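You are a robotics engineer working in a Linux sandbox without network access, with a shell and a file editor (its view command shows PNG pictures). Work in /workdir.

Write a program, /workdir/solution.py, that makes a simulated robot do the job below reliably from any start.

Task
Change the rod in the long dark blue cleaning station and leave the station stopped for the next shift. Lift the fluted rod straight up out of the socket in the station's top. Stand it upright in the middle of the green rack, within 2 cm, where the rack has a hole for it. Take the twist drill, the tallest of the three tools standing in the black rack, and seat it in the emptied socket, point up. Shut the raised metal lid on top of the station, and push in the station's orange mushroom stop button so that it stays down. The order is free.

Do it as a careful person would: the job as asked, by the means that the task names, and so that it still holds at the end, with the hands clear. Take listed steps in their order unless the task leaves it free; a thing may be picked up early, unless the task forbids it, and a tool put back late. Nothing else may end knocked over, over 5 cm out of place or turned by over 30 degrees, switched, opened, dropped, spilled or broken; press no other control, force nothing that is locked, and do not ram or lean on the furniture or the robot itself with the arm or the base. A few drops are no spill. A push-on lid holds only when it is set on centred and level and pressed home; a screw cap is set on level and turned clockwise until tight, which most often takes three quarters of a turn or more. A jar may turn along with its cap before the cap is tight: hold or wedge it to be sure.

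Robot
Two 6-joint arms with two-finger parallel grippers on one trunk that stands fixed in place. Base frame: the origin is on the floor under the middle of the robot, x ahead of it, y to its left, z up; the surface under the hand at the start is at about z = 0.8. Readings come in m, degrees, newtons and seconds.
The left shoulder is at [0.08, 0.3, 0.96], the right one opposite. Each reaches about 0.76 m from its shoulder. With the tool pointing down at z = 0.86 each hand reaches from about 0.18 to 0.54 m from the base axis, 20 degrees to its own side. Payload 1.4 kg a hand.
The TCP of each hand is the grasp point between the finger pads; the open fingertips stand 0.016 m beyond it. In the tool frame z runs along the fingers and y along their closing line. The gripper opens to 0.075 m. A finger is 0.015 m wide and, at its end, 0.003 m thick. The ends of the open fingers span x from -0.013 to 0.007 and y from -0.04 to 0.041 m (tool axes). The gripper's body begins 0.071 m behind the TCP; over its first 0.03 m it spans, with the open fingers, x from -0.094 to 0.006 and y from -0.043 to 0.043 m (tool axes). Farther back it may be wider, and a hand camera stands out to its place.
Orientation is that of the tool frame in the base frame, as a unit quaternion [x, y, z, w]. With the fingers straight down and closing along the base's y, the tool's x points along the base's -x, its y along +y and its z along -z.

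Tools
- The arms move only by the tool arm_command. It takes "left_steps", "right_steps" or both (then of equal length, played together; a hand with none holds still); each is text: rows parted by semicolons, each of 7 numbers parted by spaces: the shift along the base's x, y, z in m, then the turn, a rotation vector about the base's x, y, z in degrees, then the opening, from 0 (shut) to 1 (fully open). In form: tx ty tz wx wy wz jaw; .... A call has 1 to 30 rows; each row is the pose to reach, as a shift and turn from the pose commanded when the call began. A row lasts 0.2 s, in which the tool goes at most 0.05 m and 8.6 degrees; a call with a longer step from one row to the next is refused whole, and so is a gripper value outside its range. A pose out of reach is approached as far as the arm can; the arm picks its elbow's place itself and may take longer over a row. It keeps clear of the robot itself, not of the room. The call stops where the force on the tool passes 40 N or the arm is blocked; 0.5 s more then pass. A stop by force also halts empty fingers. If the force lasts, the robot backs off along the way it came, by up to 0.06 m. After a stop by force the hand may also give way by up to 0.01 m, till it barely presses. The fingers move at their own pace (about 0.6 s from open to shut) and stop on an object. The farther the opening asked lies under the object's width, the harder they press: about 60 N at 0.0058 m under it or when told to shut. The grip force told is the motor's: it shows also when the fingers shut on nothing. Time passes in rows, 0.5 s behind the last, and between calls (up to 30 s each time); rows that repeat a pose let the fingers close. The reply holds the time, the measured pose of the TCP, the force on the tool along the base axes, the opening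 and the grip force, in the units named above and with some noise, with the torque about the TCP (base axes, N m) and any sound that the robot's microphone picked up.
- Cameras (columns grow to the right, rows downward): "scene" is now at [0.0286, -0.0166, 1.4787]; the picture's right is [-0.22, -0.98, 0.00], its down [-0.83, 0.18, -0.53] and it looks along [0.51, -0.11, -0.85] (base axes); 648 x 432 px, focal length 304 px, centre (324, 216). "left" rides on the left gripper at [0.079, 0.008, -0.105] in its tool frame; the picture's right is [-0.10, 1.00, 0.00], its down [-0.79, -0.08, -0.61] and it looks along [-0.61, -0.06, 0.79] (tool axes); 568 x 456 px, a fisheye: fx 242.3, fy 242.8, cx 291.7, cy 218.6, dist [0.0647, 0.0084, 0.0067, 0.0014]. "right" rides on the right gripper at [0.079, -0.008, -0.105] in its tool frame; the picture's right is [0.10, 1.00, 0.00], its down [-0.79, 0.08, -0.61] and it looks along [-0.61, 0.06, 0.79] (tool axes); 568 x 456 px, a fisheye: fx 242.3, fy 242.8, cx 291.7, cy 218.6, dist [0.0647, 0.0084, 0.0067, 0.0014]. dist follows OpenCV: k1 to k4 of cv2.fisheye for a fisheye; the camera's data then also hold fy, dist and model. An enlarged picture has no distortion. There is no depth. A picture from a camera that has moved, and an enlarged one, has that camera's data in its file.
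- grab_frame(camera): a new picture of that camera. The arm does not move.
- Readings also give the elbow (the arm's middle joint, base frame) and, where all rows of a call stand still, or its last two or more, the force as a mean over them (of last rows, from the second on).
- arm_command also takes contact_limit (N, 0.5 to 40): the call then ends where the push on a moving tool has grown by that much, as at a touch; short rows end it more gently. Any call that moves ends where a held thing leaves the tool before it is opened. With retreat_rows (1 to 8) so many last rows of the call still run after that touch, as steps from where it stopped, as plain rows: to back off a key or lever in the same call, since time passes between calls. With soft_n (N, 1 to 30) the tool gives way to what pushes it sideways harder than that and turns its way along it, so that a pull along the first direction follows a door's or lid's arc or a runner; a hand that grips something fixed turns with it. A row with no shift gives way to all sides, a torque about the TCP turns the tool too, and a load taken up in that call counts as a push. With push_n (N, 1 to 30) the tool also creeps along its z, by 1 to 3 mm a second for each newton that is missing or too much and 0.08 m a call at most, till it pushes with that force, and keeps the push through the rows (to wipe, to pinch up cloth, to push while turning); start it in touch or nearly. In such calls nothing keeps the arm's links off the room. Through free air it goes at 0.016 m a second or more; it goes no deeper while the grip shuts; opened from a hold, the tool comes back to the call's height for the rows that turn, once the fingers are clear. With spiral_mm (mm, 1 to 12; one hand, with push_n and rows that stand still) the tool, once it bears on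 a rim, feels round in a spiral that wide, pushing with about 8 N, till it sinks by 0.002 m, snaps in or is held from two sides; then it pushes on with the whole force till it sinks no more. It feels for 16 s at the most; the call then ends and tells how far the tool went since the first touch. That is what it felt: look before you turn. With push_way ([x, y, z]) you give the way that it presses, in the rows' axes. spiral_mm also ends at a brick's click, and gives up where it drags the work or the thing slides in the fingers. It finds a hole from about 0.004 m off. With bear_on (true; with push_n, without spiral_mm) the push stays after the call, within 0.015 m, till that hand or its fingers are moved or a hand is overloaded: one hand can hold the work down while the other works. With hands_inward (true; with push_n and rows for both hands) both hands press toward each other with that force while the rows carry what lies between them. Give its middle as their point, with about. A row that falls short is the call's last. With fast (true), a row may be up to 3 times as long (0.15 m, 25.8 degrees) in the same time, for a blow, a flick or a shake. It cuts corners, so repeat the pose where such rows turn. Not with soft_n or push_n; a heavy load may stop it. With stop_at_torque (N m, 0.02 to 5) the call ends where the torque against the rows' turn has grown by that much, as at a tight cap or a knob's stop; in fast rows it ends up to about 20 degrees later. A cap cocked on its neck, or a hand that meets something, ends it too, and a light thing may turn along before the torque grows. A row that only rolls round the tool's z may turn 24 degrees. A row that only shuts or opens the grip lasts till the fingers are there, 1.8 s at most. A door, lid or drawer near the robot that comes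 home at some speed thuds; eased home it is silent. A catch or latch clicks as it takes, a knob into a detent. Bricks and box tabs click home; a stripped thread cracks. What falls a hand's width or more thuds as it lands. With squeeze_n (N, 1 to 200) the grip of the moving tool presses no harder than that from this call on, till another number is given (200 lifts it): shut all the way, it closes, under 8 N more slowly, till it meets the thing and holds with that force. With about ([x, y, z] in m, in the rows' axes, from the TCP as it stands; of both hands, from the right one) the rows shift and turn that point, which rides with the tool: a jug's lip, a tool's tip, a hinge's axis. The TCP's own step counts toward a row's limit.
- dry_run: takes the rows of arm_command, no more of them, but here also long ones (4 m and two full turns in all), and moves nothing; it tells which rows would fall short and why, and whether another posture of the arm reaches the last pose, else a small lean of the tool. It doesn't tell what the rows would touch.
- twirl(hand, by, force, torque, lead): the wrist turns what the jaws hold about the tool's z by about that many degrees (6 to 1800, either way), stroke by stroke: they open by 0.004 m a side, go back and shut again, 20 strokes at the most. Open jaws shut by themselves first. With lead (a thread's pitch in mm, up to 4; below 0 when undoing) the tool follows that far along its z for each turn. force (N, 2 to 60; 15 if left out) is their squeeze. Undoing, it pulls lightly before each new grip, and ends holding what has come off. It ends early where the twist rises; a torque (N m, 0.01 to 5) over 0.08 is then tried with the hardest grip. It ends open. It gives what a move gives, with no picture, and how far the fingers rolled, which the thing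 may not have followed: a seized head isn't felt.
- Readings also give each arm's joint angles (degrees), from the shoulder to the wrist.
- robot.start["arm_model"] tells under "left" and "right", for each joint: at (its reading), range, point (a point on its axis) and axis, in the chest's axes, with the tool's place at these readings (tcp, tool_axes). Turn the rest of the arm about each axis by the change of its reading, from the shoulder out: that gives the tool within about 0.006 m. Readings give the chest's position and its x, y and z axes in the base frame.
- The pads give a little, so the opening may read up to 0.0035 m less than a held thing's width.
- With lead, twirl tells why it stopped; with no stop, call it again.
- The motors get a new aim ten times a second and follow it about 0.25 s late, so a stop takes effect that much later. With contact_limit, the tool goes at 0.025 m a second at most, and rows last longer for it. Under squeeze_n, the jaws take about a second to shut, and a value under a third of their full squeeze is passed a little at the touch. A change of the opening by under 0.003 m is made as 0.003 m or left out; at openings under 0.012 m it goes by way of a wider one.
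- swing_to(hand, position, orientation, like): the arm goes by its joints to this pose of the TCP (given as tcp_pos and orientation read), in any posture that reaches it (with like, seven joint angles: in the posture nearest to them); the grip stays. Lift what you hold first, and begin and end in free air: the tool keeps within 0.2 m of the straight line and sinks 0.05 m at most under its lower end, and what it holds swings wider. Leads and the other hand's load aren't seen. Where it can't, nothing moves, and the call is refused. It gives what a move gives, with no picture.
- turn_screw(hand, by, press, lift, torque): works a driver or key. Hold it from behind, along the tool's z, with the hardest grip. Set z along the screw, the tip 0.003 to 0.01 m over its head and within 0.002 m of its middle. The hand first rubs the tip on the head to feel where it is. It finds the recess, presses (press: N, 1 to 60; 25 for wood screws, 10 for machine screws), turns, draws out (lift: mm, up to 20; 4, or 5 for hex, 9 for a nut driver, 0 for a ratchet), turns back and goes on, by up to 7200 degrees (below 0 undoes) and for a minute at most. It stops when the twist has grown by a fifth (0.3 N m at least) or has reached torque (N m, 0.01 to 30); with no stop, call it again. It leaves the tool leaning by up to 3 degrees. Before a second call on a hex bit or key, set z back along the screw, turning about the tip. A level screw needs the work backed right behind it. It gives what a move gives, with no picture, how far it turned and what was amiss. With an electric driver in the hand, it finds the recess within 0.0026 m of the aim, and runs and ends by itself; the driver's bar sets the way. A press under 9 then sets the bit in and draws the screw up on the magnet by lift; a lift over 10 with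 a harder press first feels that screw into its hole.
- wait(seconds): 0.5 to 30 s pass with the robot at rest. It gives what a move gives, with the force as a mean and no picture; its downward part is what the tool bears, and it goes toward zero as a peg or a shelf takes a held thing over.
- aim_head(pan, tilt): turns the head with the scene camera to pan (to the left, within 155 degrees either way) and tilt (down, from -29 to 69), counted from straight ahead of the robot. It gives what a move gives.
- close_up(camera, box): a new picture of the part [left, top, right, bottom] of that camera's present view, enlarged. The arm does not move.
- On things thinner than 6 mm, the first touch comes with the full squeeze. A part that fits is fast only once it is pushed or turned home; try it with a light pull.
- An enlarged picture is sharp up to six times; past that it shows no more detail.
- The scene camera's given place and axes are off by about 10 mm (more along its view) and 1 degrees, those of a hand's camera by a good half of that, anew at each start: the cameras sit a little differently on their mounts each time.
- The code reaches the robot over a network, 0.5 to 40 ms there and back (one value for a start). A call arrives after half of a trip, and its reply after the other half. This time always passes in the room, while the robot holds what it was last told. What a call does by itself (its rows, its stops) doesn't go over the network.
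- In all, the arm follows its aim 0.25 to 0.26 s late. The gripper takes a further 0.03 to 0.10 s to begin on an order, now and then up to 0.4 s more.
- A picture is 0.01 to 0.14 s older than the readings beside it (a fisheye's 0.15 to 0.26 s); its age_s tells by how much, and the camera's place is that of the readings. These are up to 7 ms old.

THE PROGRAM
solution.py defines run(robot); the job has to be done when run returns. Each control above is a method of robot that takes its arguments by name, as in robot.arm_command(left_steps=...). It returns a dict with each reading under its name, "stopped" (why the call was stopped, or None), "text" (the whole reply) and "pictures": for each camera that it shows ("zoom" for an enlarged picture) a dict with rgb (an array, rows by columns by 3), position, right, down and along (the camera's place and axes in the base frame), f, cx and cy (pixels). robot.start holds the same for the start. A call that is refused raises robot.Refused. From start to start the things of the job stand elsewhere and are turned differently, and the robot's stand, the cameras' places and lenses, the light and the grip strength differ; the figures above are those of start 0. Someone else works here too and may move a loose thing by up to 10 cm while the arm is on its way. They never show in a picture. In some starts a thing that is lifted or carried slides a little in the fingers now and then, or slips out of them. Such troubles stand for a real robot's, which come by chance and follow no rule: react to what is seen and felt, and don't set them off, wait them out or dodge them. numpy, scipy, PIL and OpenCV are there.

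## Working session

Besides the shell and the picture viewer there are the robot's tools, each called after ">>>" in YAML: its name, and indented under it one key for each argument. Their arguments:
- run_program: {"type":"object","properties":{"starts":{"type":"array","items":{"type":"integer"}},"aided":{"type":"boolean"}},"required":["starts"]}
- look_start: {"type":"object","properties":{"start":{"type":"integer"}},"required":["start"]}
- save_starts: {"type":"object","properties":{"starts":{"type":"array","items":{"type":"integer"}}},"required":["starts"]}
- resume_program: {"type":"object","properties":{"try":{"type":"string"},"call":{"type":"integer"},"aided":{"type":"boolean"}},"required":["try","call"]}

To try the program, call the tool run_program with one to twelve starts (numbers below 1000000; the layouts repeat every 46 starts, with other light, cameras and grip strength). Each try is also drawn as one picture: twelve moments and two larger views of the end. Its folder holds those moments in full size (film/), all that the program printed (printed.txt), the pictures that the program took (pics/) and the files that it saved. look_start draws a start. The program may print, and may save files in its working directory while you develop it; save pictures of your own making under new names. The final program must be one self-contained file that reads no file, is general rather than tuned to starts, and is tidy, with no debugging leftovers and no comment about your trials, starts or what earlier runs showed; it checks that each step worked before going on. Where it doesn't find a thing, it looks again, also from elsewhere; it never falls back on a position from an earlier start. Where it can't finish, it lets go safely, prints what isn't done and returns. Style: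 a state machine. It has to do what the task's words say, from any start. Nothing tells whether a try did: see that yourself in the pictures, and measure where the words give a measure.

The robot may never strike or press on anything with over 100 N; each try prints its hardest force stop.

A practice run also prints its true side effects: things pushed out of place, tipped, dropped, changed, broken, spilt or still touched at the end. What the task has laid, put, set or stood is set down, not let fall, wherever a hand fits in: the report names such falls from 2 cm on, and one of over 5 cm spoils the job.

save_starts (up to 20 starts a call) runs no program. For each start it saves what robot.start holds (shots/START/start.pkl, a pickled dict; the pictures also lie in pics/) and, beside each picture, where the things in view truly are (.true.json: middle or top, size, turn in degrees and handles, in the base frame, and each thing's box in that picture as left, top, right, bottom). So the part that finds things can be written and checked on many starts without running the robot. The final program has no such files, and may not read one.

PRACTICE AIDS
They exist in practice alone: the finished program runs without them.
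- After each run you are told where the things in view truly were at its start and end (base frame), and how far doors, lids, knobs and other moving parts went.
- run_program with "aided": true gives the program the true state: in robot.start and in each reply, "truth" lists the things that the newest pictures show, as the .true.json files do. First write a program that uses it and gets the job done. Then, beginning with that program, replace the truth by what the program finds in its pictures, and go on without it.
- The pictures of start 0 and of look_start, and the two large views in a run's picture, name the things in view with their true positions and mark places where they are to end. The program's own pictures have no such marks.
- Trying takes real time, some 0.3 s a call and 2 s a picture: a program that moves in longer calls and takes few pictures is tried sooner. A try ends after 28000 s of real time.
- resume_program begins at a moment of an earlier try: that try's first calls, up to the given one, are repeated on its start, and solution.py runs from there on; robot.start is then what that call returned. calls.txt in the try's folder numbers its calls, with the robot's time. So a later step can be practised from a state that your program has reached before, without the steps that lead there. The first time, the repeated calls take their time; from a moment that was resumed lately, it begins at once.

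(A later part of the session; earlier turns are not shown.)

```bash
cd /workdir; ls; wc -l src/*.py; cat src/p1_core.py src/p2_vision.py
```

```text
__pycache__
dev
kin.py
kin2.py
mont.py
old
pics
runs
shots
solution.py
src
start0
tab.py
tab2.py
  207 src/p1_core.py
  412 src/p2_vision.py
  235 src/p3_arm.py
  108 src/p4_plan.py
  516 src/p5_job.py
 1478 total
"""Changes the rod in the cleaning station, shuts its lid and presses its stop button."""
import collections
import contextlib
import copy
import dataclasses
import itertools

import cv2
import numpy as np
from scipy import ndimage
from scipy.optimize import least_squares, lsq_linear
from scipy.spatial.transform import Rotation

UP = np.array([0.0, 0.0, 1.0])
TABLE = 0.8

# The arm: shoulder, link lengths, joint ranges, stiffness (N m / rad) and friction as an angle,
# which at the shoulder grows with each metre of reach.
SHOULDER = np.array([0.06, 0.3, 0.96])
SHOULDER_OUT, UPPER_ARM, WRIST = 0.02, 0.264, 0.0738
FOREARM = np.array([-0.06, 0.0, 0.245])
HAND = np.array([0.044, 0.0, 0.1665])
JOINT_LOW = np.radians([-148, -88, 25, -88, -88, -118])
JOINT_HIGH = np.radians([148, 118, 175, 88, 88, 118])
STIFFNESS = np.array([80.0, 80.0, 80.0, 10.0, 10.0, 10.0])
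FRICTION = np.radians([0.2, 0.0, 0.5, 0.5, 0.2, 0.25])
FRICTION_BY_REACH = np.radians([0.0, 1.4, 0.0, 0.0, 0.0, 0.0])
FULL_OPENING = 0.075

# The way from which each joint comes to a fine position, and how far it draws back to do so.
APPROACH = np.array([1, 1, -1, 1, 1, 1])
RUN_UP = np.radians([0.6, 0.0, 0.7, 0.7, 0.7, 0.7])


class Trouble(Exception):
    """A step did not work out."""


def unit(v):
    return v / np.linalg.norm(v, axis=-1, keepdims=True)


def turn(rotvec):
    return Rotation.from_rotvec(rotvec).as_matrix()


def rotvec(matrix):
    return Rotation.from_matrix(matrix).as_rotvec()


def spin(axis, angle):
    """The rotation about the x, y or z axis (0, 1, 2)."""
    i, j = (axis + 1) % 3, (axis + 2) % 3
    matrix = np.eye(3)
    matrix[i, i] = matrix[j, j] = np.cos(angle)
    matrix[j, i] = np.sin(angle)
    matrix[i, j] = -matrix[j, i]
    return matrix


def align(a, b):
    """The shortest rotation that takes direction a to direction b."""
    axis = np.cross(a, b)
    size = np.linalg.norm(axis)
    return turn(axis * np.arctan2(size, a @ b) / max(size, 1e-12))


def facing(heading, pitch):
    """Tool axes for fingers that point along a heading, pitched below level (degrees)."""
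    return spin(2, np.radians(heading)) @ spin(1, np.radians(90 + pitch))


def level(heading):
    return np.array([np.cos(np.radians(heading)), np.sin(np.radians(heading)), 0.0])


class Frame:
    """The place and axes of a thing."""

    def __init__(self, origin, axes=None):
        self.origin = np.array(origin, float)
        self.axes = np.eye(3) if axes is None else axes

    def __call__(self, local):
        return self.origin + np.asarray(local, float) @ self.axes.T

    def __mul__(self, other):
        return Frame(self(other.origin), self.axes @ other.axes)

    def local(self, points):
        return (np.asarray(points, float) - self.origin) @ self.axes

    def inverse(self):
        return Frame(self.local(np.zeros(3)), self.axes.T)

    def moved(self, change):
        """This frame shifted and turned along its own axes."""
        return self * Frame(change[:3], turn(change[3:]))

    def shifted(self, shift):
        return Frame(self.origin + shift, self.axes)

    @property
    def up(self):
        return self.axes[:, 2]


def chain(side, q):
    """The tool's frame, and each joint's place and axis at these joint angles."""
    base = spin(2, q[0])
    first = SHOULDER * [1, side, 1]
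    shoulder = first + base[:, 0] * SHOULDER_OUT
    elbow = shoulder + (base @ spin(1, q[1]))[:, 2] * UPPER_ARM
    wrist = elbow + base @ spin(1, q[1] + q[2]) @ FOREARM
    link = base @ spin(1, q[1] + q[2] + q[3])
    hand = wrist + link[:, 2] * WRIST
    axes = link @ spin(0, q[4]) @ spin(2, q[5])
    places = np.array([first, shoulder, elbow, wrist, hand, hand])
    hinges = np.array([UP, base[:, 1], base[:, 1], base[:, 1], link[:, 0], axes[:, 2]])
    return Frame(hand + axes @ HAND, axes), places, hinges


def jacobian(side, q, point):
    _, places, hinges = chain(side, q)
    return np.vstack([np.cross(hinges, point - places).T, hinges.T])


def solve(side, tool):
    """The joint angles that come nearest to a tool pose, and how much farther the arm could stretch."""
    hand = tool(-HAND) - SHOULDER * [1, side, 1]
    swivel = np.arctan2(hand[1], hand[0])
    local = spin(2, -swivel) @ tool.axes
    pitch = (np.arctan2(local[0, 2], local[2, 2]) + np.pi / 2) % (2 * np.pi) - np.pi / 2
    out = np.hypot(hand[0], hand[1]) - SHOULDER_OUT - WRIST * np.sin(pitch)
    rise = hand[2] - WRIST * np.cos(pitch)
    fore, crank = np.linalg.norm(FOREARM), np.arctan2(FOREARM[0], FOREARM[2])
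    longest = np.linalg.norm(UPPER_ARM * UP + spin(1, JOINT_LOW[2]) @ FOREARM)
    span = min(np.hypot(out, rise), longest)
    bend = np.arccos(max((span ** 2 - UPPER_ARM ** 2 - fore ** 2) / (2 * UPPER_ARM * fore), -1))
    lean = np.arctan2(out, rise) - np.arctan2(fore * np.sin(bend), UPPER_ARM + fore * np.cos(bend))
    q = [swivel, lean, bend - crank, pitch - lean - bend + crank,
         -np.arcsin(local[1, 2]), np.arctan2(local[1, 0], local[1, 1])]
    return np.array(q), longest - np.hypot(out, rise)


class View:
    """A picture with the place and the lens of the camera that took it."""

    def __init__(self, picture):
        self.rgb = picture['rgb'].astype(np.float32)
        axes = np.array([picture['right'], picture['down'], picture['along']]).T
        self.camera = Frame(picture['position'], Rotation.from_matrix(axes).as_matrix())
        self.focal = np.array([picture['f'], picture.get('fy', picture['f'])])
        self.centre = np.array([picture['cx'], picture['cy']]) - 0.5
        self.bulge = np.array(picture['dist']) if picture.get('model') == 'fisheye' else None
        self.size = np.array(self.rgb.shape[1::-1])

    def bent(self, angle):
        return angle * np.polyval(np.r_[self.bulge[::-1], 1.0], angle ** 2)

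    def project(self, points):
        local = self.camera.local(points)
        if self.bulge is None:
            return local[..., :2] / np.maximum(local[..., 2:], 1e-6) * self.focal + self.centre
        off = np.linalg.norm(local[..., :2], axis=-1, keepdims=True) + 1e-12
        angle = np.minimum(np.arctan2(off, local[..., 2:]), 1.5)
        return local[..., :2] * self.bent(angle) / off * self.focal + self.centre

    def rays(self, pixels):
        flat = (np.asarray(pixels, float) - self.centre) / self.focal
        off = np.linalg.norm(flat, axis=-1, keepdims=True) + 1e-12
        if self.bulge is None:
            angle = np.arctan(off)
        else:
            table = np.linspace(0, 1.5, 600)
            angle = np.interp(off, self.bent(table), table)
        return np.concatenate([flat / off * np.sin(angle), np.cos(angle)], -1) @ self.camera.axes.T

    def meet(self, pixels, frame):
        """Where the rays of these pixels meet a frame's x-y plane, in that frame."""
        rays, eye = self.rays(pixels) @ frame.axes, frame.local(self.camera.origin)
        return eye - rays * eye[2] / rays[..., 2:]

    def carried(self, motion):
        """The same picture, with the camera's place moved."""
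        other = copy.copy(self)
        other.camera = motion * self.camera
        return other

    def box(self, points, least):
        """A square of the picture round these points, at least so many pixels wide."""
        pixels = self.project(points).reshape(-1, 2)
        low, high = np.clip(pixels.min(0), 0, self.size), np.clip(pixels.max(0), 0, self.size)
        half = np.minimum(max(least, (high - low).max()), self.size) / 2
        middle = np.clip((low + high) / 2, half, self.size - half)
        return [int(v) for v in np.r_[middle - half, middle + half]]

    def shows(self, pixels, border=2):
        inside = ((pixels > border) & (pixels < self.size - 1 - border)).all(-1)
        if self.bulge is not None:
            inside &= np.linalg.norm((pixels - self.centre) / self.focal, axis=-1) < 1.15
        return inside

    def sample(self, pixels):
        pixels = pixels.astype(np.float32)
        return cv2.remap(self.rgb, pixels[..., 0], pixels[..., 1], cv2.INTER_LINEAR,
                         borderMode=cv2.BORDER_REPLICATE)
# The racks: spacing of the holes, their bore and chamfer, and the height of the top.
PITCH, BORE, CHAMFER, RACK_TOP = 0.038, 0.0055, 0.0008, TABLE + 0.034

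# The station: height of its top, the ring round the socket, the stop button with its disc, and the
# socket's place as seen from that button along the station's own axes.
STATION_TOP = TABLE + 0.0745
RING_RADIUS, RING_WALL = 0.01255, 0.0004
DISC_RADIUS, CAP_RADIUS, CAP_HEIGHT, CAP_TRAVEL = 0.036, 0.0213, 0.03, 0.006
BUTTON_TO_SOCKET = np.array([0.046, 0.398, 0.0])

ROD_RADIUS, ROD_CHAMFER = 0.005, 0.0005
GRAZING = 0.09
FINGERTIPS = np.array([[0.004, -0.039, 0.016], [0.004, 0.039, 0.016]])

# Colour blends that tell a thing from its surroundings.
BRIGHT = np.array([0.33, 0.34, 0.33])
GREY_ON_BLUE = np.array([1.0, 0.0, -0.75])
YELLOW = np.array([0.3, 0.7, -1.0])
ORANGE = np.array([1.0, -1.0, 0.0])

# How far a frame may be off along and about its own axes.
LOOSE = np.array([0.03, 0.03, 0.03, 0.1, 0.1, 0.3])
FROM_HEAD = np.array([0.1, 0.1, 0.01, 0.01, 0.01, 0.3])
TIGHT = np.array([0.002, 0.004, 0.002, 0.02, 0.004, 0.02])


def circle(count):
    angles = np.arange(count) * 2 * np.pi / count
    return np.stack([np.cos(angles), np.sin(angles), np.zeros(count)], 1)


def overhead(view, frame, half, cell):
    """The picture laid onto a frame's x-y plane: colours, what the picture covers, and local places."""
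    along = [np.arange(-h, h + cell / 2, cell) for h in np.broadcast_to(half, 2)]
    local = np.stack(np.meshgrid(*along, [0.0], indexing='ij'), -1)[:, :, 0]
    pixels = view.project(frame(local))
    return view.sample(pixels), view.shows(pixels), local


def mean_under(image, mask):
    return cv2.filter2D(image.astype(np.float32), -1, (mask / mask.sum()).astype(np.float32))


def peaks(score, apart, least):
    """Indices of the local maxima of a score, the best first."""
    found = np.argwhere((score == ndimage.maximum_filter(score, apart)) & (score > least))
    return found[np.argsort(-score[tuple(found.T)])]


def settle(frame, misses, spread, scale, guess=None):
    """The frame near this one that makes misses(frame) small; spread is how far it may be off."""
    hop = frame.inverse() * (guess or frame)
    fit = least_squares(lambda x: np.r_[misses(frame.moved(x * spread)), x * scale],
                        np.r_[hop.origin, rotvec(hop.axes)] / spread, loss='soft_l1', f_scale=scale, max_nfev=40)
    return frame.moved(fit.x * spread)


def outward(view, frame, points, tangents):
    """Pixels of the points of an anticlockwise outline, and its outward normals there."""
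    pixels = view.project(frame(points))
    along = unit(view.project(frame(points + 1e-4 * tangents)) - pixels)
    return pixels, along[..., ::-1] * [-1, 1]


def edge_offsets(view, pixels, normals, reach, contrast):
    """How far along each normal the strongest edge lies, in pixels, and its strength; zero for none."""
    offsets = np.arange(-reach - 3, reach + 3.1, 0.5)
    across = pixels[:, None] + normals[:, None] * offsets[:, None]
    strip = np.mean([view.sample(across + k * normals[:, None, ::-1] * [-1, 1]) for k in (-1, 0, 1)], 0)
    strength = contrast(2 * ndimage.gaussian_filter1d(strip, 2.0, axis=1, order=1)[:, 6:-6])
    top = strength.argmax(1)
    inner = np.clip(top, 1, strength.shape[1] - 2)
    before, peak, after = (strength[np.arange(len(top)), inner + k] for k in (-1, 0, 1))
    shift = 0.5 * (after - before) / np.maximum(2 * peak - before - after, 1e-6)
    return offsets[inner + 6] + np.clip(shift, -1, 1) * 0.5, peak * (top == inner)


def fit_outline(view, frame, outline, contrast, reach, spread):
    """Fits a thing to its outline in a picture. Gives its frame, and which points of the outline were seen.

    outline(eye) gives points and tangents in the thing's frame; contrast rates a colour change outward.
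    The search goes by reach across, up and along the line of sight.
    """
    points, tangents = outline(frame.local(view.camera.origin))
    pixels, normals = outward(view, frame, points, tangents)
    way = frame(points.mean(0)) - view.camera.origin
    sight, across = unit(way), unit(np.cross(frame.up, way))
    pixel = np.linalg.norm(way) / view.focal[0]
    blur = max(1.2, max(reach[:2]) / pixel / 20)
    steps = np.array([1, 1, 1.5 * view.focal[0] / np.ptp(pixels, axis=0).max()]) * pixel * blur
    counts = (np.array(reach) / steps).astype(int)
    shifts = np.stack(np.meshgrid(*[np.arange(-n, n + 1) for n in counts]), -1).reshape(-1, 3) * steps
    shifts = shifts @ [across, np.cross(sight, across), sight]
    smooth = copy.copy(view)
    smooth.rgb = cv2.GaussianBlur(view.rgb, (0, 0), blur)
    scores = []
    for some in np.array_split(shifts, len(shifts) // 2000 + 1):
        trial = view.project(frame(points) + some[:, None])
        change = smooth.sample(trial + normals * blur) - smooth.sample(trial - normals * blur)
        scores.append(np.sqrt(np.maximum(contrast(change), 0) * view.shows(trial)).mean(1))
    fitted = frame.shifted(shifts[np.argmax(np.concatenate(scores))])
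    for window in (2 * blur + 2, 3, 2.5):
        points, tangents = outline(fitted.local(view.camera.origin))
        pixels, normals = outward(view, fitted, points, tangents)
        offset, strength = edge_offsets(view, pixels, normals, window, contrast)
        seen = view.shows(pixels) & (strength > max(1.0, 0.15 * np.percentile(strength, 80)))
        found = pixels + normals * offset[:, None]

        def misses(trial):
            return np.sum((view.project(trial(points)) - found) * normals, 1) * seen

        fitted = settle(frame, misses, spread, 0.4, fitted)
    return fitted, seen & (np.abs(misses(fitted)) < 0.8)


def brighter(change):
    return change @ BRIGHT


def fit_disc(view, near, radius, contrast, reach, spread):
    """Fits a thin disc, which cannot be seen to turn about its axis. Gives its frame and the share of its rim seen."""
    def outline(eye):
        spokes = circle(72)
        return spokes * radius - RING_WALL * np.outer(spokes @ eye > 0, UP), np.cross(UP, spokes)

    frame, seen = fit_outline(view, near, outline, contrast, reach, np.r_[spread[:5], 1e-4])
    print('DBG round', radius, round(seen.mean(), 2), np.round(1000 * near.local(frame.origin), 1))
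    return frame, seen.mean()


def first_edges(picture, plain):
    """Rows and columns of the edges that the rows of a picture meet after so many cells of plain ground."""
    strength = np.linalg.norm(ndimage.gaussian_filter(picture, (4, 2.5, 0), order=(0, 1, 0)), axis=-1)
    earlier = np.roll(ndimage.maximum_filter1d(strength, plain), plain // 2 + 8, axis=1)
    return np.nonzero((strength == ndimage.maximum_filter1d(strength, 9))
                      & (strength > 1.2) & (earlier < np.maximum(1.2, strength / 4)))


class Silhouette:
    """The outline of a mirroring rod that stands near a frame's z axis, on the plane there that faces the camera."""

    def __init__(self, view, frame, low, high):
        self.eye = frame.local(view.camera.origin)
        self.aside = unit(np.cross(UP, self.eye))
        self.cell = max(0.5 * np.linalg.norm(self.eye) / view.focal[0], 0.00005)
        count = int(0.012 / self.cell)
        self.across, self.along = np.arange(-count, count + 1) * self.cell, np.arange(low, high, self.cell)
        plane = self.along[:, None, None] * UP + self.across[:, None] * self.aside
        self.picture = view.sample(view.project(frame(plane)))
        self.flanks = []
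        for way in (1, -1):
            rows, columns = first_edges(self.picture[:, ::way][:, :count * 9 // 10], count // 10)
            votes = ndimage.gaussian_filter1d(np.bincount(columns, minlength=count).astype(float), 2)
            straight = np.abs(columns - votes.argmax()) <= 4
            self.flanks.append((self.along[rows[straight]], way * self.across[columns[straight]]))

    def shares(self, low, high):
        """How much of each flank is seen between two heights."""
        return np.array([np.sum((along > low) & (along < high)) for along, _ in self.flanks]) * self.cell / (high - low)

    def sides(self, low, high):
        return np.array([across[(along > low) & (along < high)].mean() for along, across in self.flanks])

    def stands(self):
        """Whether a rod runs through the whole picture."""
        ends = self.along[[0, -1]]
        print('DBG stands', self.shares(*ends), [np.round(1000 * np.median(f[1]), 1) for f in self.flanks if len(f[1])])
        return self.shares(*ends).min() > 0.25 and abs(np.ptp(self.sides(*ends)) - 2 * ROD_RADIUS) < 0.0012

    def foot(self):
        """The middle of the rod's lower end, or None if it is not made out. The rod's width tells its distance."""
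        if self.shares(*self.along[[0, -1]]).min() < 0.08:
            return None
        distance, radius = np.hypot(*self.eye[:2]), ROD_RADIUS - ROD_CHAMFER
        offsets = self.across - self.sides(*self.along[[0, -1]]).mean()
        inner = np.abs(offsets) < 0.8 * radius
        columns, rows = first_edges(self.picture.transpose(1, 0, 2)[inner], 1)
        slope = self.eye[2] / distance
        votes = self.along[rows] + slope * np.sqrt(radius ** 2 - offsets[inner][columns] ** 2)
        ends = np.arange(self.along[0] + 0.003, self.along[-1] - 0.008, self.cell)
        arc = np.sum(np.abs(votes - ends[:, None]) < 3 * self.cell, 1) / inner.sum()
        begins = [np.mean(self.shares(end + 0.0007, end + 0.0037) - self.shares(end - 0.003, end)) for end in ends]
        best = np.argmax(ndimage.gaussian_filter1d(arc, 1.5) + begins)
        end = ends[best]
        print('DBG foot', round(arc[best], 2), round(begins[best], 2), self.shares(end, end + 0.008))
        if min(arc[best], begins[best]) < 0.3 or self.shares(end, end + 0.008).min() < 0.15:
            return None
        sides = self.sides(end, end + 0.008)
        lowest = sides.mean() * self.aside + (end - slope * radius) * UP
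        nearest = self.eye + (2 * ROD_RADIUS / np.ptp(sides) - radius / distance) * (lowest - self.eye)
        return nearest - radius * np.cross(self.aside, UP)


def dark_spots(view, frame, half):
    """Hole-sized dark spots on a frame's plane: local places and the colour round each."""
    cell = 0.001
    colour, seen, local = overhead(view, frame, half, cell)
    shade = np.log(colour.max(-1) + 6)
    across, down = np.mgrid[-12:13, -12:13] * cell
    radius, angle = np.hypot(across, down) / (BORE + CHAMFER), np.arctan2(down, across)
    ring = (radius > 1.3) & (radius < 1.8)
    around = np.sort([mean_under(shade, ring & (np.cos(angle - k * np.pi / 4) > 0.9)) for k in range(8)], 0)
    score = (around[0] + around[1]) / 2 - mean_under(shade, radius < 0.62)
    found = tuple(peaks(score * ndimage.binary_erosion(seen, iterations=8), 15, 0.18)[:80].T)
    return local[found], mean_under(colour, ring)[found]


def greenness(colour):
    return (colour[..., 1] - np.maximum(colour[..., 0], colour[..., 2])) / (colour[..., 1] + 10)


def match_grid(spots, columns, rows, slack):
    """The best grid of holes among the spots: which spots, and their cells counted from the middle."""
    best = (0.0, [], [])
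    flat = spots[:, :2]
    terms = np.c_[flat, np.ones(len(flat))]
    last = np.array([columns - 1, rows - 1])
    for corner in flat:
        steps = flat - corner
        near = steps[np.abs(np.log(np.linalg.norm(steps, axis=1) / PITCH + 1e-9)) < slack]
        for a, b in itertools.permutations(near, 2):
            if (a[0] * b[1] - a[1] * b[0]) < np.cos(1.2 * slack) * np.linalg.norm(a) * np.linalg.norm(b):
                continue
            cells = steps @ np.linalg.inv([a, b])
            for tolerance in (0.2, 0.25, 0.2):
                whole = np.round(cells)
                hit = (np.linalg.norm(cells - whole, axis=1) < tolerance) & (np.abs(whole).max(1) <= 3)
                cells = terms @ np.linalg.lstsq(terms[hit], whole[hit], rcond=None)[0]
            worth = hit * (1 - 2 * np.linalg.norm(cells - whole, axis=1))
            for start in itertools.product(range(1 - columns, 1), range(1 - rows, 1)):
                index = whole - start
                inside = hit & (index >= 0).all(1) & (index <= last).all(1)
                if worth[inside].sum() > best[0] and (np.ptp(index[inside], axis=0) == last).all():
                    best = (worth[inside].sum(), np.flatnonzero(inside), index[inside] - last / 2)
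    return best[1:]


class Rack:
    """A block with a grid of holes. Its frame lies in the middle of its top; tools maps holes to heights."""

    depth, rim, opening = 0.026, BORE, 0.03

    def __init__(self, name, rows, green):
        self.name, self.rows, self.green = name, rows, green
        self.holes = np.array([[i - 1, j - (rows - 1) / 2, 0] for i in range(3) for j in range(rows)]) * PITCH
        self.half = np.array([3, rows]) * PITCH / 2 + 0.001
        self.frame, self.tools, self.overview = None, {}, None

    def find(self, view, near, half, slack, spread):
        """The rack's frame if the picture shows it within half of the frame near, else None."""
        spots, colours = dark_spots(view, near, half)
        spots = spots[(greenness(colours) > 0.1) == self.green]
        used, cells = match_grid(spots, 3, self.rows, slack)
        if len(used) < self.rows + 3:
            return None
        model, places = np.c_[cells * PITCH, np.zeros(len(cells))], spots[used]
        product = (model - model.mean(0)).T @ (places - places.mean(0))
        angle = np.arctan2(product[0, 1] - product[1, 0], product[0, 0] + product[1, 1])
        frame = Frame(near(places.mean(0) - spin(2, angle) @ model.mean(0)), near.axes @ spin(2, angle))
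        pixels = view.project(near(places))
        frame = settle(frame, lambda f: (view.project(f(model)) - pixels).ravel(), spread, 1.0)
        if np.median(np.linalg.norm(view.meet(pixels, frame) - model, axis=1)) > 0.002:
            return None
        alike = np.pi / 2 if self.rows == 3 else np.pi
        return frame * Frame(np.zeros(3), spin(2, -alike * np.round(angle / alike)))

    def outline(self, eye):
        """The edge of each hole's dark part: its bore, or its rim where that hides the chamfer."""
        spokes = circle(16)
        hidden = ((eye - self.holes) @ spokes.T > eye[2])[..., None]
        points = self.holes[:, None] + spokes * BORE + CHAMFER * np.where(hidden, spokes, -UP)
        return points.reshape(-1, 3), np.tile(np.cross(UP, spokes), (len(self.holes), 1))

    def refine(self, view, near, reach, spread):
        """The frame fitted to the holes in the picture, or None if they don't bear it out."""
        frame, seen = fit_outline(view, near, self.outline, brighter, reach, spread)
        counts = seen.reshape(-1, 16).sum(1) * (unit(near.local(view.camera.origin) - self.holes)[:, 2] > GRAZING)
        print('DBG holes', counts, np.round(1000 * near.local(frame.origin), 1))
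        return frame if np.maximum(counts - 6, 0).sum() >= 20 else None

    @staticmethod
    def hides_top(view, frame, hole):
        """Whether something hides the rack's plain top right behind a hole."""
        way = unit((frame.local(view.camera.origin) - hole) * [1, 1, 0])
        patch = np.linspace(0.0085, 0.014, 8)[:, None, None] * way + np.outer(np.arange(-3, 4), np.cross(UP, way)) / 1000
        behind, before = (np.log(view.sample(view.project(frame(hole + k * patch))) @ BRIGHT + 15) for k in (-1, 1))
        return np.abs(behind - np.median(before)).mean() > 0.18 or not view.shows(view.project(frame(hole)))

    def measure_tools(self, views):
        """Tells the height of what stands in each hole from pictures taken from different sides.

        A tool breaks up the plain ground over its hole in each of them, and ends in a tip that glints.
        """
        heights, offsets = np.arange(0.014, 0.085, 0.001), np.linspace(-0.0065, 0.0065, 27)
        self.tools = {}
        for index, hole in enumerate(self.holes):
            if not all(self.hides_top(view, frame, hole) for view, frame in views):
                continue
            busy, glint = [], []
            for view, frame in views:
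                aside = unit(np.cross(UP, frame.local(view.camera.origin) - hole))
                pixels = view.project(frame(hole + heights[:, None, None] * UP + offsets[:, None] * aside))
                shade = ndimage.gaussian_filter(np.log(view.sample(pixels) @ BRIGHT + 15), 0.7)
                core = ndimage.uniform_filter1d(shade[:, 8:-8].mean(1), 5)
                shown = view.shows(pixels).all(1)
                busy.append(np.where(shown, np.ptp(shade, axis=1), np.inf))
                glint.append(np.where(shown, core - np.roll(core, 11), np.inf))
            filled = np.cumsum(np.where(np.min(busy, 0) > 0.2, 1, -2)).argmax()
            if filled > 18:
                self.tools[index] = heights[18 + np.min(glint, 0)[18:filled + 1].argmax()] + 0.003


class Socket:
    """The socket in the station's top, known by the steel ring round it. Its frame has the station's axes."""

    name, depth, rim, opening = 'socket', 0.0185, RING_RADIUS, 0.04
    holes = np.zeros((1, 3))

    def __init__(self):
        self.frame, self.tools = None, {}

    @staticmethod
    def fit(view, near, reach, spread):
        def contrast(change):
            return -change @ GREY_ON_BLUE + 0.3 * np.linalg.norm(change, axis=-1)

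        return fit_disc(view, near, RING_RADIUS, contrast, reach, spread)

    def refine(self, view, near, reach, spread):
        """The frame fitted to the ring in the picture, or None if it doesn't bear it out."""
        frame, share = self.fit(view, near, reach, spread)
        return frame if share > 0.5 and unit(near.local(view.camera.origin))[2] > GRAZING else None

    def find(self, view, near, half, spread):
        """The ring's frame within half of the frame near, or None."""
        cell = 0.001
        colour, seen, local = overhead(view, near, half + 0.02, cell)
        across, down = np.mgrid[-20:21, -20:21] * cell
        radius, angle = np.hypot(across, down) / RING_RADIUS, np.arctan2(down, across)
        grey, steps = colour @ GREY_ON_BLUE, []
        for k in range(8):
            sector = np.cos(angle - k * np.pi / 4) > 0.9
            steps.append(mean_under(grey, sector & (abs(radius - 0.75) < 0.13))
                         - mean_under(grey, sector & (abs(radius - 1.35) < 0.2)))
        score = np.sort(steps, 0)[1:4].mean(0) * seen
        fits = [self.fit(view, Frame(near(local[tuple(index)]), near.axes), (0.002, 0.002, 0.02), spread)
                for index in peaks(score, 15, 5)[:3]]
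        frame, share = max(fits, key=lambda fit: fit[1], default=(None, 0))
        return frame if share > 0.6 else None


def yellowish(colour):
    red, green, blue = np.moveaxis(colour, -1, 0)
    return (blue < 0.8 * green) & (green > 0.75 * red) & (red > 0.8 * green) & (green > 90)


def find_button(view, near, half, spread):
    """The frame of the yellow disc under the orange stop button within half of the frame near, or None."""
    cell = 0.003
    colour, seen, local = overhead(view, near, np.add(half, 0.06), cell)
    red, green, blue = np.moveaxis(colour, -1, 0)
    radius = np.hypot(*np.mgrid[-29:30, -29:30]) * cell

    def share(mask, low, high):
        ring = (radius >= low) & (radius < high)
        return mean_under(mask & seen, ring) / np.maximum(mean_under(seen, ring), 0.5)

    score = (share(yellowish(colour), 0.02, 0.035) * share(blue > 1.1 * red, 0.042, 0.052)
             * (share((red > 1.2 * green) & (red > 1.4 * blue) & (red > 110), 0, 0.085) > 0.02))
    for index in peaks(score, 15, 0.15)[:2]:
        frame, share = fit_disc(view, Frame(near(local[tuple(index)]), near.axes), DISC_RADIUS,
                                lambda change: -change @ YELLOW, (0.012, 0.012, 0.03), spread)
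        if share > 0.45:
            return frame
    return None


def cap_height(view, disc):
    """How high the top of the orange cap stands over its disc, from the cap's far outline."""
    rim = circle(48) * CAP_RADIUS
    rim = rim[rim @ unit(disc.local(view.camera.origin) * [1, 1, 0]) < -0.5 * CAP_RADIUS]
    heights = np.arange(0.012, 0.036, 0.0002)
    orange = view.sample(view.project(disc(rim + heights[:, None, None] * UP))) @ ORANGE
    return heights[np.argmin(ndimage.gaussian_filter1d(orange.mean(1), 2, order=1))]


def station_turn(view, button):
    """The station's turn about the vertical, from the front edge of its blue body."""
    near = Frame(button + [-0.05, 0.3, 0])
    colour, seen, local = overhead(view, near, (0.2, 0.3), 0.004)
    blue = (colour[..., 2] > 1.45 * colour[..., 0] + 4) & (colour[..., 2] > colour[..., 1]) & seen
    blue = ndimage.binary_opening(blue, np.ones((3, 3)))
    front = local[blue.argmax(0), np.arange(blue.shape[1])][blue.any(0)]
    if len(front) < 40:
        return 0.0
    gap = len(front) // 2
    steps = front[gap:] - front[:-gap]
    return -np.median(np.arctan2(steps[:, 0], steps[:, 1]))


def find_fingertips(shade, middle):
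    """Pixels of the open fingertips left and right of a column, where shade is 1 for the ground; or None."""
    labels, _ = ndimage.label(ndimage.binary_opening(shade < 0.65, np.ones((3, 3))))
    lower = labels[len(labels) // 2:]
    sizes = np.bincount(lower.ravel(), minlength=labels.max() + 1)
    rows, columns = np.nonzero((labels > 0) & (sizes[labels] > 500))
    tips = []
    for side in (columns < middle, columns > middle):
        if not side.any():
            return None
        tips.append([columns[side & (rows <= rows[side].min() + 3)].mean(), rows[side].min()])
    return np.array(tips)
```

```bash
cd /workdir; cat src/p3_arm.py src/p4_plan.py
```

```text
class Rig:
    """The robot with its latest readings, what it has heard, and its head camera."""

    def __init__(self, robot):
        self.robot = robot
        self.readings = dict(robot.start)
        self.sounds = []

    def call(self, name, **arguments):
        try:
            reply = getattr(self.robot, name)(**arguments)
        except self.robot.Refused as refusal:
            raise Trouble(f'{name} was refused: {refusal}') from refusal
        self.readings.update(reply)
        self.sounds += [line for line in reply['text'].splitlines() if line.startswith('heard')]
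        return reply

    def heard(self, sound):
        return any(sound in line for line in self.sounds)

    def picture(self, camera, box=None):
        if box is None:
            return View(self.call('grab_frame', camera=camera)['pictures'][camera])
        return View(self.call('close_up', camera=camera, box=box)['pictures']['zoom'])

    def head(self, pan, tilt):
        self.call('aim_head', pan=float(pan), tilt=float(tilt))
        return self.picture('scene')


class Arm:
    """One arm with its camera. Poses are true ones, as far as the camera has told the errors of the readings."""

    def __init__(self, rig, name):
        self.rig, self.name = rig, name
        self.side = 1 if name == 'left' else -1
        self.signs = np.array([-self.side, 1, 1, 1, -self.side, -self.side])
        self.bias = np.zeros(6)
        self.mount = np.zeros(3)
        self.evidence = []
        self.aim = self.read()
        self.way = np.zeros(6)
        self.load, self.bearer = 0.0, np.zeros(3)
        self.opening = FULL_OPENING
        self.lens = View(rig.robot.start['pictures'][name]).carried(self.tool().inverse())

    def read(self):
        """The motors' angles, sharpened by the finer reading of the TCP."""
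        told = np.array(self.rig.readings[self.name + '_joint angles'])[[0, 1, 3, 4, 5, 6]]
        q = np.radians(told - [0, 0, 0, 0, 90, 0]) * self.signs
        tcp = chain(self.side, q)[0].origin
        shifts = jacobian(self.side, q, tcp)[:3]
        miss = self.rig.readings[self.name + '_tcp_pos'] - tcp
        return q + shifts.T @ np.linalg.solve(shifts @ shifts.T + 0.01 * np.eye(3), miss)

    def joints(self):
        return self.read() + self.bias

    def tool(self, q=None):
        return chain(self.side, self.joints() if q is None else q)[0]

    def width(self):
        return self.rig.readings[self.name + '_grip_width']

    def look(self, points=None, least=95):
        """A picture from the hand, enlarged round the points if there are any."""
        tool = self.tool() * Frame(self.mount)
        box = None if points is None else self.lens.carried(tool).box(points, least)
        return self.rig.picture(self.name, box).carried(tool * self.tool(self.read()).inverse())

    def would_see(self, tool, points):
        lens = self.lens.carried(tool * Frame(self.mount))
        return lens.shows(lens.project(points)).all()

    def find_camera(self):
        """Looks at the open fingertips against the ceiling, to tell where the camera really sits."""
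        shades = []
        for swivel, wrist in ((40, -15), (40, -27), (30, -5), (50, -35), (20, -20), (45, -8)):
            self.swing(np.radians([swivel * self.side, -20, 100, wrist, 0, 0]))
            tool = self.tool()
            view = self.look(tool(FINGERTIPS * [1, 1.7, 1]))
            bright = cv2.GaussianBlur(view.rgb.max(-1), (0, 0), 0.7)
            shades.append(bright / np.percentile(bright[:len(bright) // 2], 25))
            if len(shades) < 2:
                continue
            tips = find_fingertips(np.maximum(*shades[-2:]), view.project(tool(FINGERTIPS.mean(0)))[0])
            if tips is not None:
                fit = least_squares(lambda shift: (view.project(tool(FINGERTIPS - shift)) - tips).ravel(), np.zeros(3))
                if np.abs(fit.fun).max() < 4 and np.linalg.norm(fit.x) < 0.045:
                    self.mount = fit.x
                    return
        raise Trouble(f'the {self.name} fingertips were not made out')

    def learn(self, frame, height):
        """Works a level thing of known height, just seen, into the joints' errors; gives its frame anew."""
        seen = self.tool().inverse() * frame
        moves = jacobian(self.side, self.joints(), frame.origin)[[4, 3, 2]] * [[1], [-1], [1]]
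        misses = np.r_[-frame.up[:2], height - frame.origin[2]] + moves @ self.bias
        self.evidence.append(np.c_[moves, misses] / [[0.008], [0.008], [0.002]])
        rows = np.vstack(self.evidence + [np.c_[np.diag(1 / np.radians([1, 1, 1, 2, 2, 2])), np.zeros(6)]])
        self.bias = np.linalg.lstsq(rows[:, :6], rows[:, 6], rcond=None)[0]
        seen = self.tool() * seen
        return Frame(seen.origin, align(frame.up, seen.up) @ frame.axes)

    def play(self, aims):
        """Sends these motor aims as rows, split where a step is too long. Tells why it stopped, if it did."""
        rows, aims = [], [np.clip(aim, JOINT_LOW, JOINT_HIGH) for aim in aims]
        for last, aim in zip([self.aim] + aims, aims):
            for parts in itertools.count(1):
                steps = [last + (aim - last) * k / parts for k in range(parts + 1)]
                hops = [self.tool(a).inverse() * self.tool(b) for a, b in zip(steps, steps[1:])]
                if all(np.linalg.norm(h.origin) < 0.045 and np.linalg.norm(rotvec(h.axes)) < 0.14 for h in hops):
                    break
            rows += steps[1:]
        for first in range(0, len(rows), 30):
            start, batch = self.tool(self.aim), rows[first:first + 30]
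            table = [[*(tool.origin - start.origin), *np.degrees(rotvec(tool.axes @ start.axes.T)),
                      self.opening / FULL_OPENING] for tool in map(self.tool, batch)]
            text = '; '.join(' '.join(f'{value:.6f}' for value in row) for row in table)
            stopped = self.rig.call('arm_command', **{self.name + '_steps': text})['stopped']
            if stopped:
                self.aim, self.way, self.load = self.read(), np.zeros(6), 0.0
                return stopped
            self.aim = batch[-1]
        return None

    def move(self, aims):
        stopped = self.play(aims + aims[-1:])
        if stopped:
            raise Trouble(f'the {self.name} arm was stopped: {stopped}')

    def friction(self, q):
        return FRICTION + FRICTION_BY_REACH * np.linalg.norm((self.tool(q).origin - SHOULDER * [1, self.side, 1])[:2])

    def lead(self, q):
        """How far the motors' aim must lie ahead of the joints, for their friction and for the load."""
        give = jacobian(self.side, q, self.tool(q)(self.bearer))[2] / STIFFNESS
        return self.way * self.friction(q) + self.load * give

    def follow(self, path, afresh=False):
        """Takes the joints along a path.

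        What the motors now lag beyond their lead is kept up on short moves, and dropped if the move starts afresh.
        """
        at, aims = self.joints(), []
        lag = 0 if afresh else np.clip(self.aim - self.read() - self.lead(at), -0.035, 0.035)
        for q in path:
            moving = np.abs(q - at) > 0.001
            self.way = np.where(moving, np.sign(q - at), self.way)
            at = np.where(moving, q, at)
            aims.append(at - self.bias + lag + self.lead(at))
        self.move(aims)

    def bear(self, load, bearer=np.zeros(3), rows=3):
        """Makes a point of the tool bear so many newtons, or press down if under zero. Tells of a stop."""
        before = self.lead(self.joints())
        self.load, self.bearer = load, bearer
        change = self.lead(self.joints()) - before
        return self.play([self.aim + change * k / rows for k in range(1, rows + 1)])

    def dip(self):
        """The turn of the shoulder joint that lowers the TCP by one unit."""
        return np.eye(6)[1] / -jacobian(self.side, self.joints(), self.tool().origin)[2, 1]

    def lower(self, depth):
        """Goes on down from a fine position by the shoulder joint alone, so that no joint turns back."""
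        self.move([self.aim + self.dip() * depth * part for part in (0.5, 1)])

    def approach(self, aim):
        """Draws back from a motor aim and comes down to it, so that friction and play act alike each time."""
        q, dip = self.joints(), self.dip()
        back = -APPROACH * RUN_UP
        back = back + dip * (jacobian(self.side, q, self.tool().origin)[2] @ back)
        slack, above = 2 * APPROACH * self.friction(q), aim - 0.01 * dip
        self.way = APPROACH
        self.move([above - slack * (dip != 0), above + back - slack, above + back - slack, above, (above + aim) / 2, aim])

    def steer(self, held, goal, gain=1.0):
        """Brings a held frame nearer to the goal's place and, as far as the arm allows, its up to the goal's."""
        q = self.joints()
        foot = self.tool() * held
        weights = np.array([1, 1, 1, 0.03, 0.03])
        miss = np.r_[goal.origin - foot.origin, np.cross(foot.up, goal.up)[:2]] * weights
        moves = jacobian(self.side, q, foot.origin)[:5] * weights[:, None]
        effort = np.diag([0.02, 0.02, 0.02, 0.015, 0.015, 0.03])
        change = lsq_linear(np.vstack([moves, effort]), np.r_[gain * miss, np.zeros(6)], method='bvls',
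                            bounds=(JOINT_LOW - self.aim, JOINT_HIGH - self.aim)).x
        self.approach(self.aim + change + (APPROACH - self.way) * self.friction(q))

    def leeway(self, tool):
        """Degrees left to a joint's limit at a pose, or millimetres to the arm's full stretch, if that is less."""
        q, spare = solve(self.side, tool)
        left = np.r_[np.delete(q - self.bias - JOINT_LOW, 2), JOINT_HIGH - q + self.bias]
        return min(np.degrees(left.min()), 1000 * spare)

    def reach(self, tool):
        if self.leeway(tool) < -6:
            raise Trouble(f'the {self.name} arm cannot reach {np.round(tool.origin, 3)}')
        return np.clip(solve(self.side, tool)[0], JOINT_LOW + self.bias, JOINT_HIGH + self.bias)

    def line(self, goal, step=0.02):
        """Moves the tool along a straight line."""
        start = self.tool()
        hop = start.inverse() * goal
        change = np.r_[hop.origin, rotvec(hop.axes)]
        count = int(max(np.linalg.norm(change[:3]) / step, np.linalg.norm(change[3:]) / 0.09)) + 1
        self.follow([self.reach(start.moved(change * k / count)) for k in range(1, count + 1)])

    def arrive(self, goal, step=0.02):
        """Moves along a straight line, and makes up for what the soft joints fall short."""
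        for _ in range(3):
            self.line(goal, step)
            if np.linalg.norm(self.tool().origin - goal.origin) < 0.005:
                break

    def swing(self, *goals):
        """Moves all joints evenly to each set of angles in turn, easing in and out."""
        path = []
        for start, goal in zip((self.joints(),) + goals, goals):
            count = int(np.abs(goal - start).max() / 0.07) + 2
            path += [start + (goal - start) * (1 - np.cos(np.pi * k / count)) / 2 for k in range(1, count + 1)]
        self.follow(path, afresh=True)

    def grip(self, opening):
        self.opening = opening
        self.play([self.aim] * 5)

    def anchor(self, q):
        """Swings to these motor angles by the robot's own planner, which makes the aim known exactly."""
        tool = self.tool(q)
        told = np.degrees(q * self.signs) + [0, 0, 0, 0, 90, 0]
        self.rig.call('swing_to', hand=self.name, position=tool.origin.tolist(),
                      orientation=Rotation.from_matrix(tool.axes).as_quat().tolist(),
                      like=np.insert(told, 2, 0.0).tolist())
        self.aim, self.way = q.copy(), np.zeros(6)
ROD_WEIGHT = 1.0
GAINS = (1.0, 1.0, 0.7, 0.5, 0.5, 0.5, 0.5)
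SLIDES = (0.0, 0.011, 0.022, 0.033, -0.011)
TIP = FINGERTIPS.mean(0)

# Balls (x, y, z, radius in the tool frame) that cover the camera, its stalk, the gripper and the fingers.
HAND_BALLS = np.array([[0.085, 0, -0.113, 0.015], [0.06, 0, -0.11, 0.012], [0.035, 0, -0.11, 0.012],
                       *([-0.005, y, -0.085, 0.02] for y in (-0.045, -0.015, 0.015, 0.045)),
                       *([-0.005, y, -0.045, 0.014] for y in (-0.025, 0.025)),
                       *([-0.002, y, z, 0.009] for y in (-0.015, 0.015) for z in (-0.018, 0.007)),
                       [-0.03, 0, -0.13, 0.04], [-0.044, 0, -0.19, 0.04]])


def grasp(length, pitch, ahead):
    """The frame of a rod's foot in the tool frame, when fingers of this pitch hold it ahead of the TCP.

    They hold it as far below its top as leaves the camera, which hangs under them, room over the bench.
    """
    axes = facing(0, pitch).T
    height = np.clip(0.0255 - HAND_BALLS[0, :3] @ axes[:, 2], 0.06, length - 0.012)
    return Frame(ahead * UP - height * axes[:, 2], axes)


def headed(frame, heading):
    """The frame with the same place and up, and its x along a heading."""
    return Frame(frame.origin, align(UP, frame.up) @ spin(2, np.radians(heading)))


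def bearing(side, point):
    """The heading from a shoulder to a point."""
    return np.degrees(np.arctan2(point[1] - SHOULDER[1] * side, point[0] - SHOULDER[0]))


def folded(swivel):
    return np.r_[swivel, np.radians([-20, 115, 50, 0, 0])]


def raised(q, degrees):
    """Joint angles with the hand lifted."""
    return np.clip(q + np.radians([0, -0.3, -1, 0.8, 0, 0]) * degrees, JOINT_LOW + 0.08, JOINT_HIGH - 0.08)


def block(frame, low, high):
    return frame, np.array(low), np.array(high)


def clearance(tool, blocks, balls=HAND_BALLS):
    """The least distance from the balls on the tool to the blocks."""
    centres = tool(balls[:, :3])
    gaps = [np.linalg.norm(np.maximum(np.maximum(low - frame.local(centres), frame.local(centres) - high), 0), axis=1)
            for frame, low, high in blocks]
    return (np.min(gaps, 0) - balls[:, 3]).min()


@dataclasses.dataclass
class Hole:
    """One hole of a rack, or the socket."""

    holder: object
    index: int

    def mouth(self, heading=0.0):
        frame = self.holder.frame
        return headed(Frame(frame(self.holder.holes[self.index]), frame.axes), heading)

    def pose(self, held, heading, height, back=0.0):
        """The tool's pose with a held rod's foot at a height over the mouth."""
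        return self.mouth(heading) * Frame([-back, 0, height]) * held.inverse()

    def hover(self, arm, held, heading, height, lowest=None):
        """The tool's pose over the hole, drawn back as far as the arm's length asks.

        Given a lowest height, it also goes back and down till the camera has the hole in view.
        """
        rim = self.mouth()(circle(8) * self.holder.rim)
        for back in np.arange(0, 0.06, 0.003):
            tool = self.pose(held, heading, height if lowest is None else max(height - 0.6 * back, lowest), back)
            if solve(arm.side, tool)[1] > 0.003 and (lowest is None or arm.would_see(tool, rim)):
                break
        return tool

    def best_heading(self, arm, held, blocks):
        """The best heading for working a rod at this hole, after its score: under zero where it gets tight."""
        best = (-99.0, 0.0)
        others = [self.holder.frame(self.holder.holes[index]) for index in self.holder.tools if index != self.index]
        for heading in bearing(arm.side, self.mouth().origin) + np.arange(-125, 126, 2.5):
            tools = [self.pose(held, heading, height) for height in (0.006, -self.holder.depth)]
            room = min(arm.leeway(tool) for tool in tools) - 2
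            if room < -15:
                continue
            tools.append(self.hover(arm, held, heading, 0.022, 0.012))
            gap = min(clearance(tool, blocks) for tool in tools)
            score = min(room, 1000 * gap, 10) + min(gap, 0.04) * 50 - abs(solve(arm.side, tools[0])[0][4])
            for ahead, beside, _ in map(self.mouth(heading).local, others):
                score -= max(0.0, 1 - abs(beside) / 0.022) * (8 if ahead < 0 else 3)
            best = max(best, (score, heading))
        return best


@dataclasses.dataclass
class Piece:
    """A rod that has to go from its home into another hole. Its hole is the one where it was last worked at."""

    name: str
    length: float
    home: Hole = None
    goal: Hole = None
    hole: Hole = None
```

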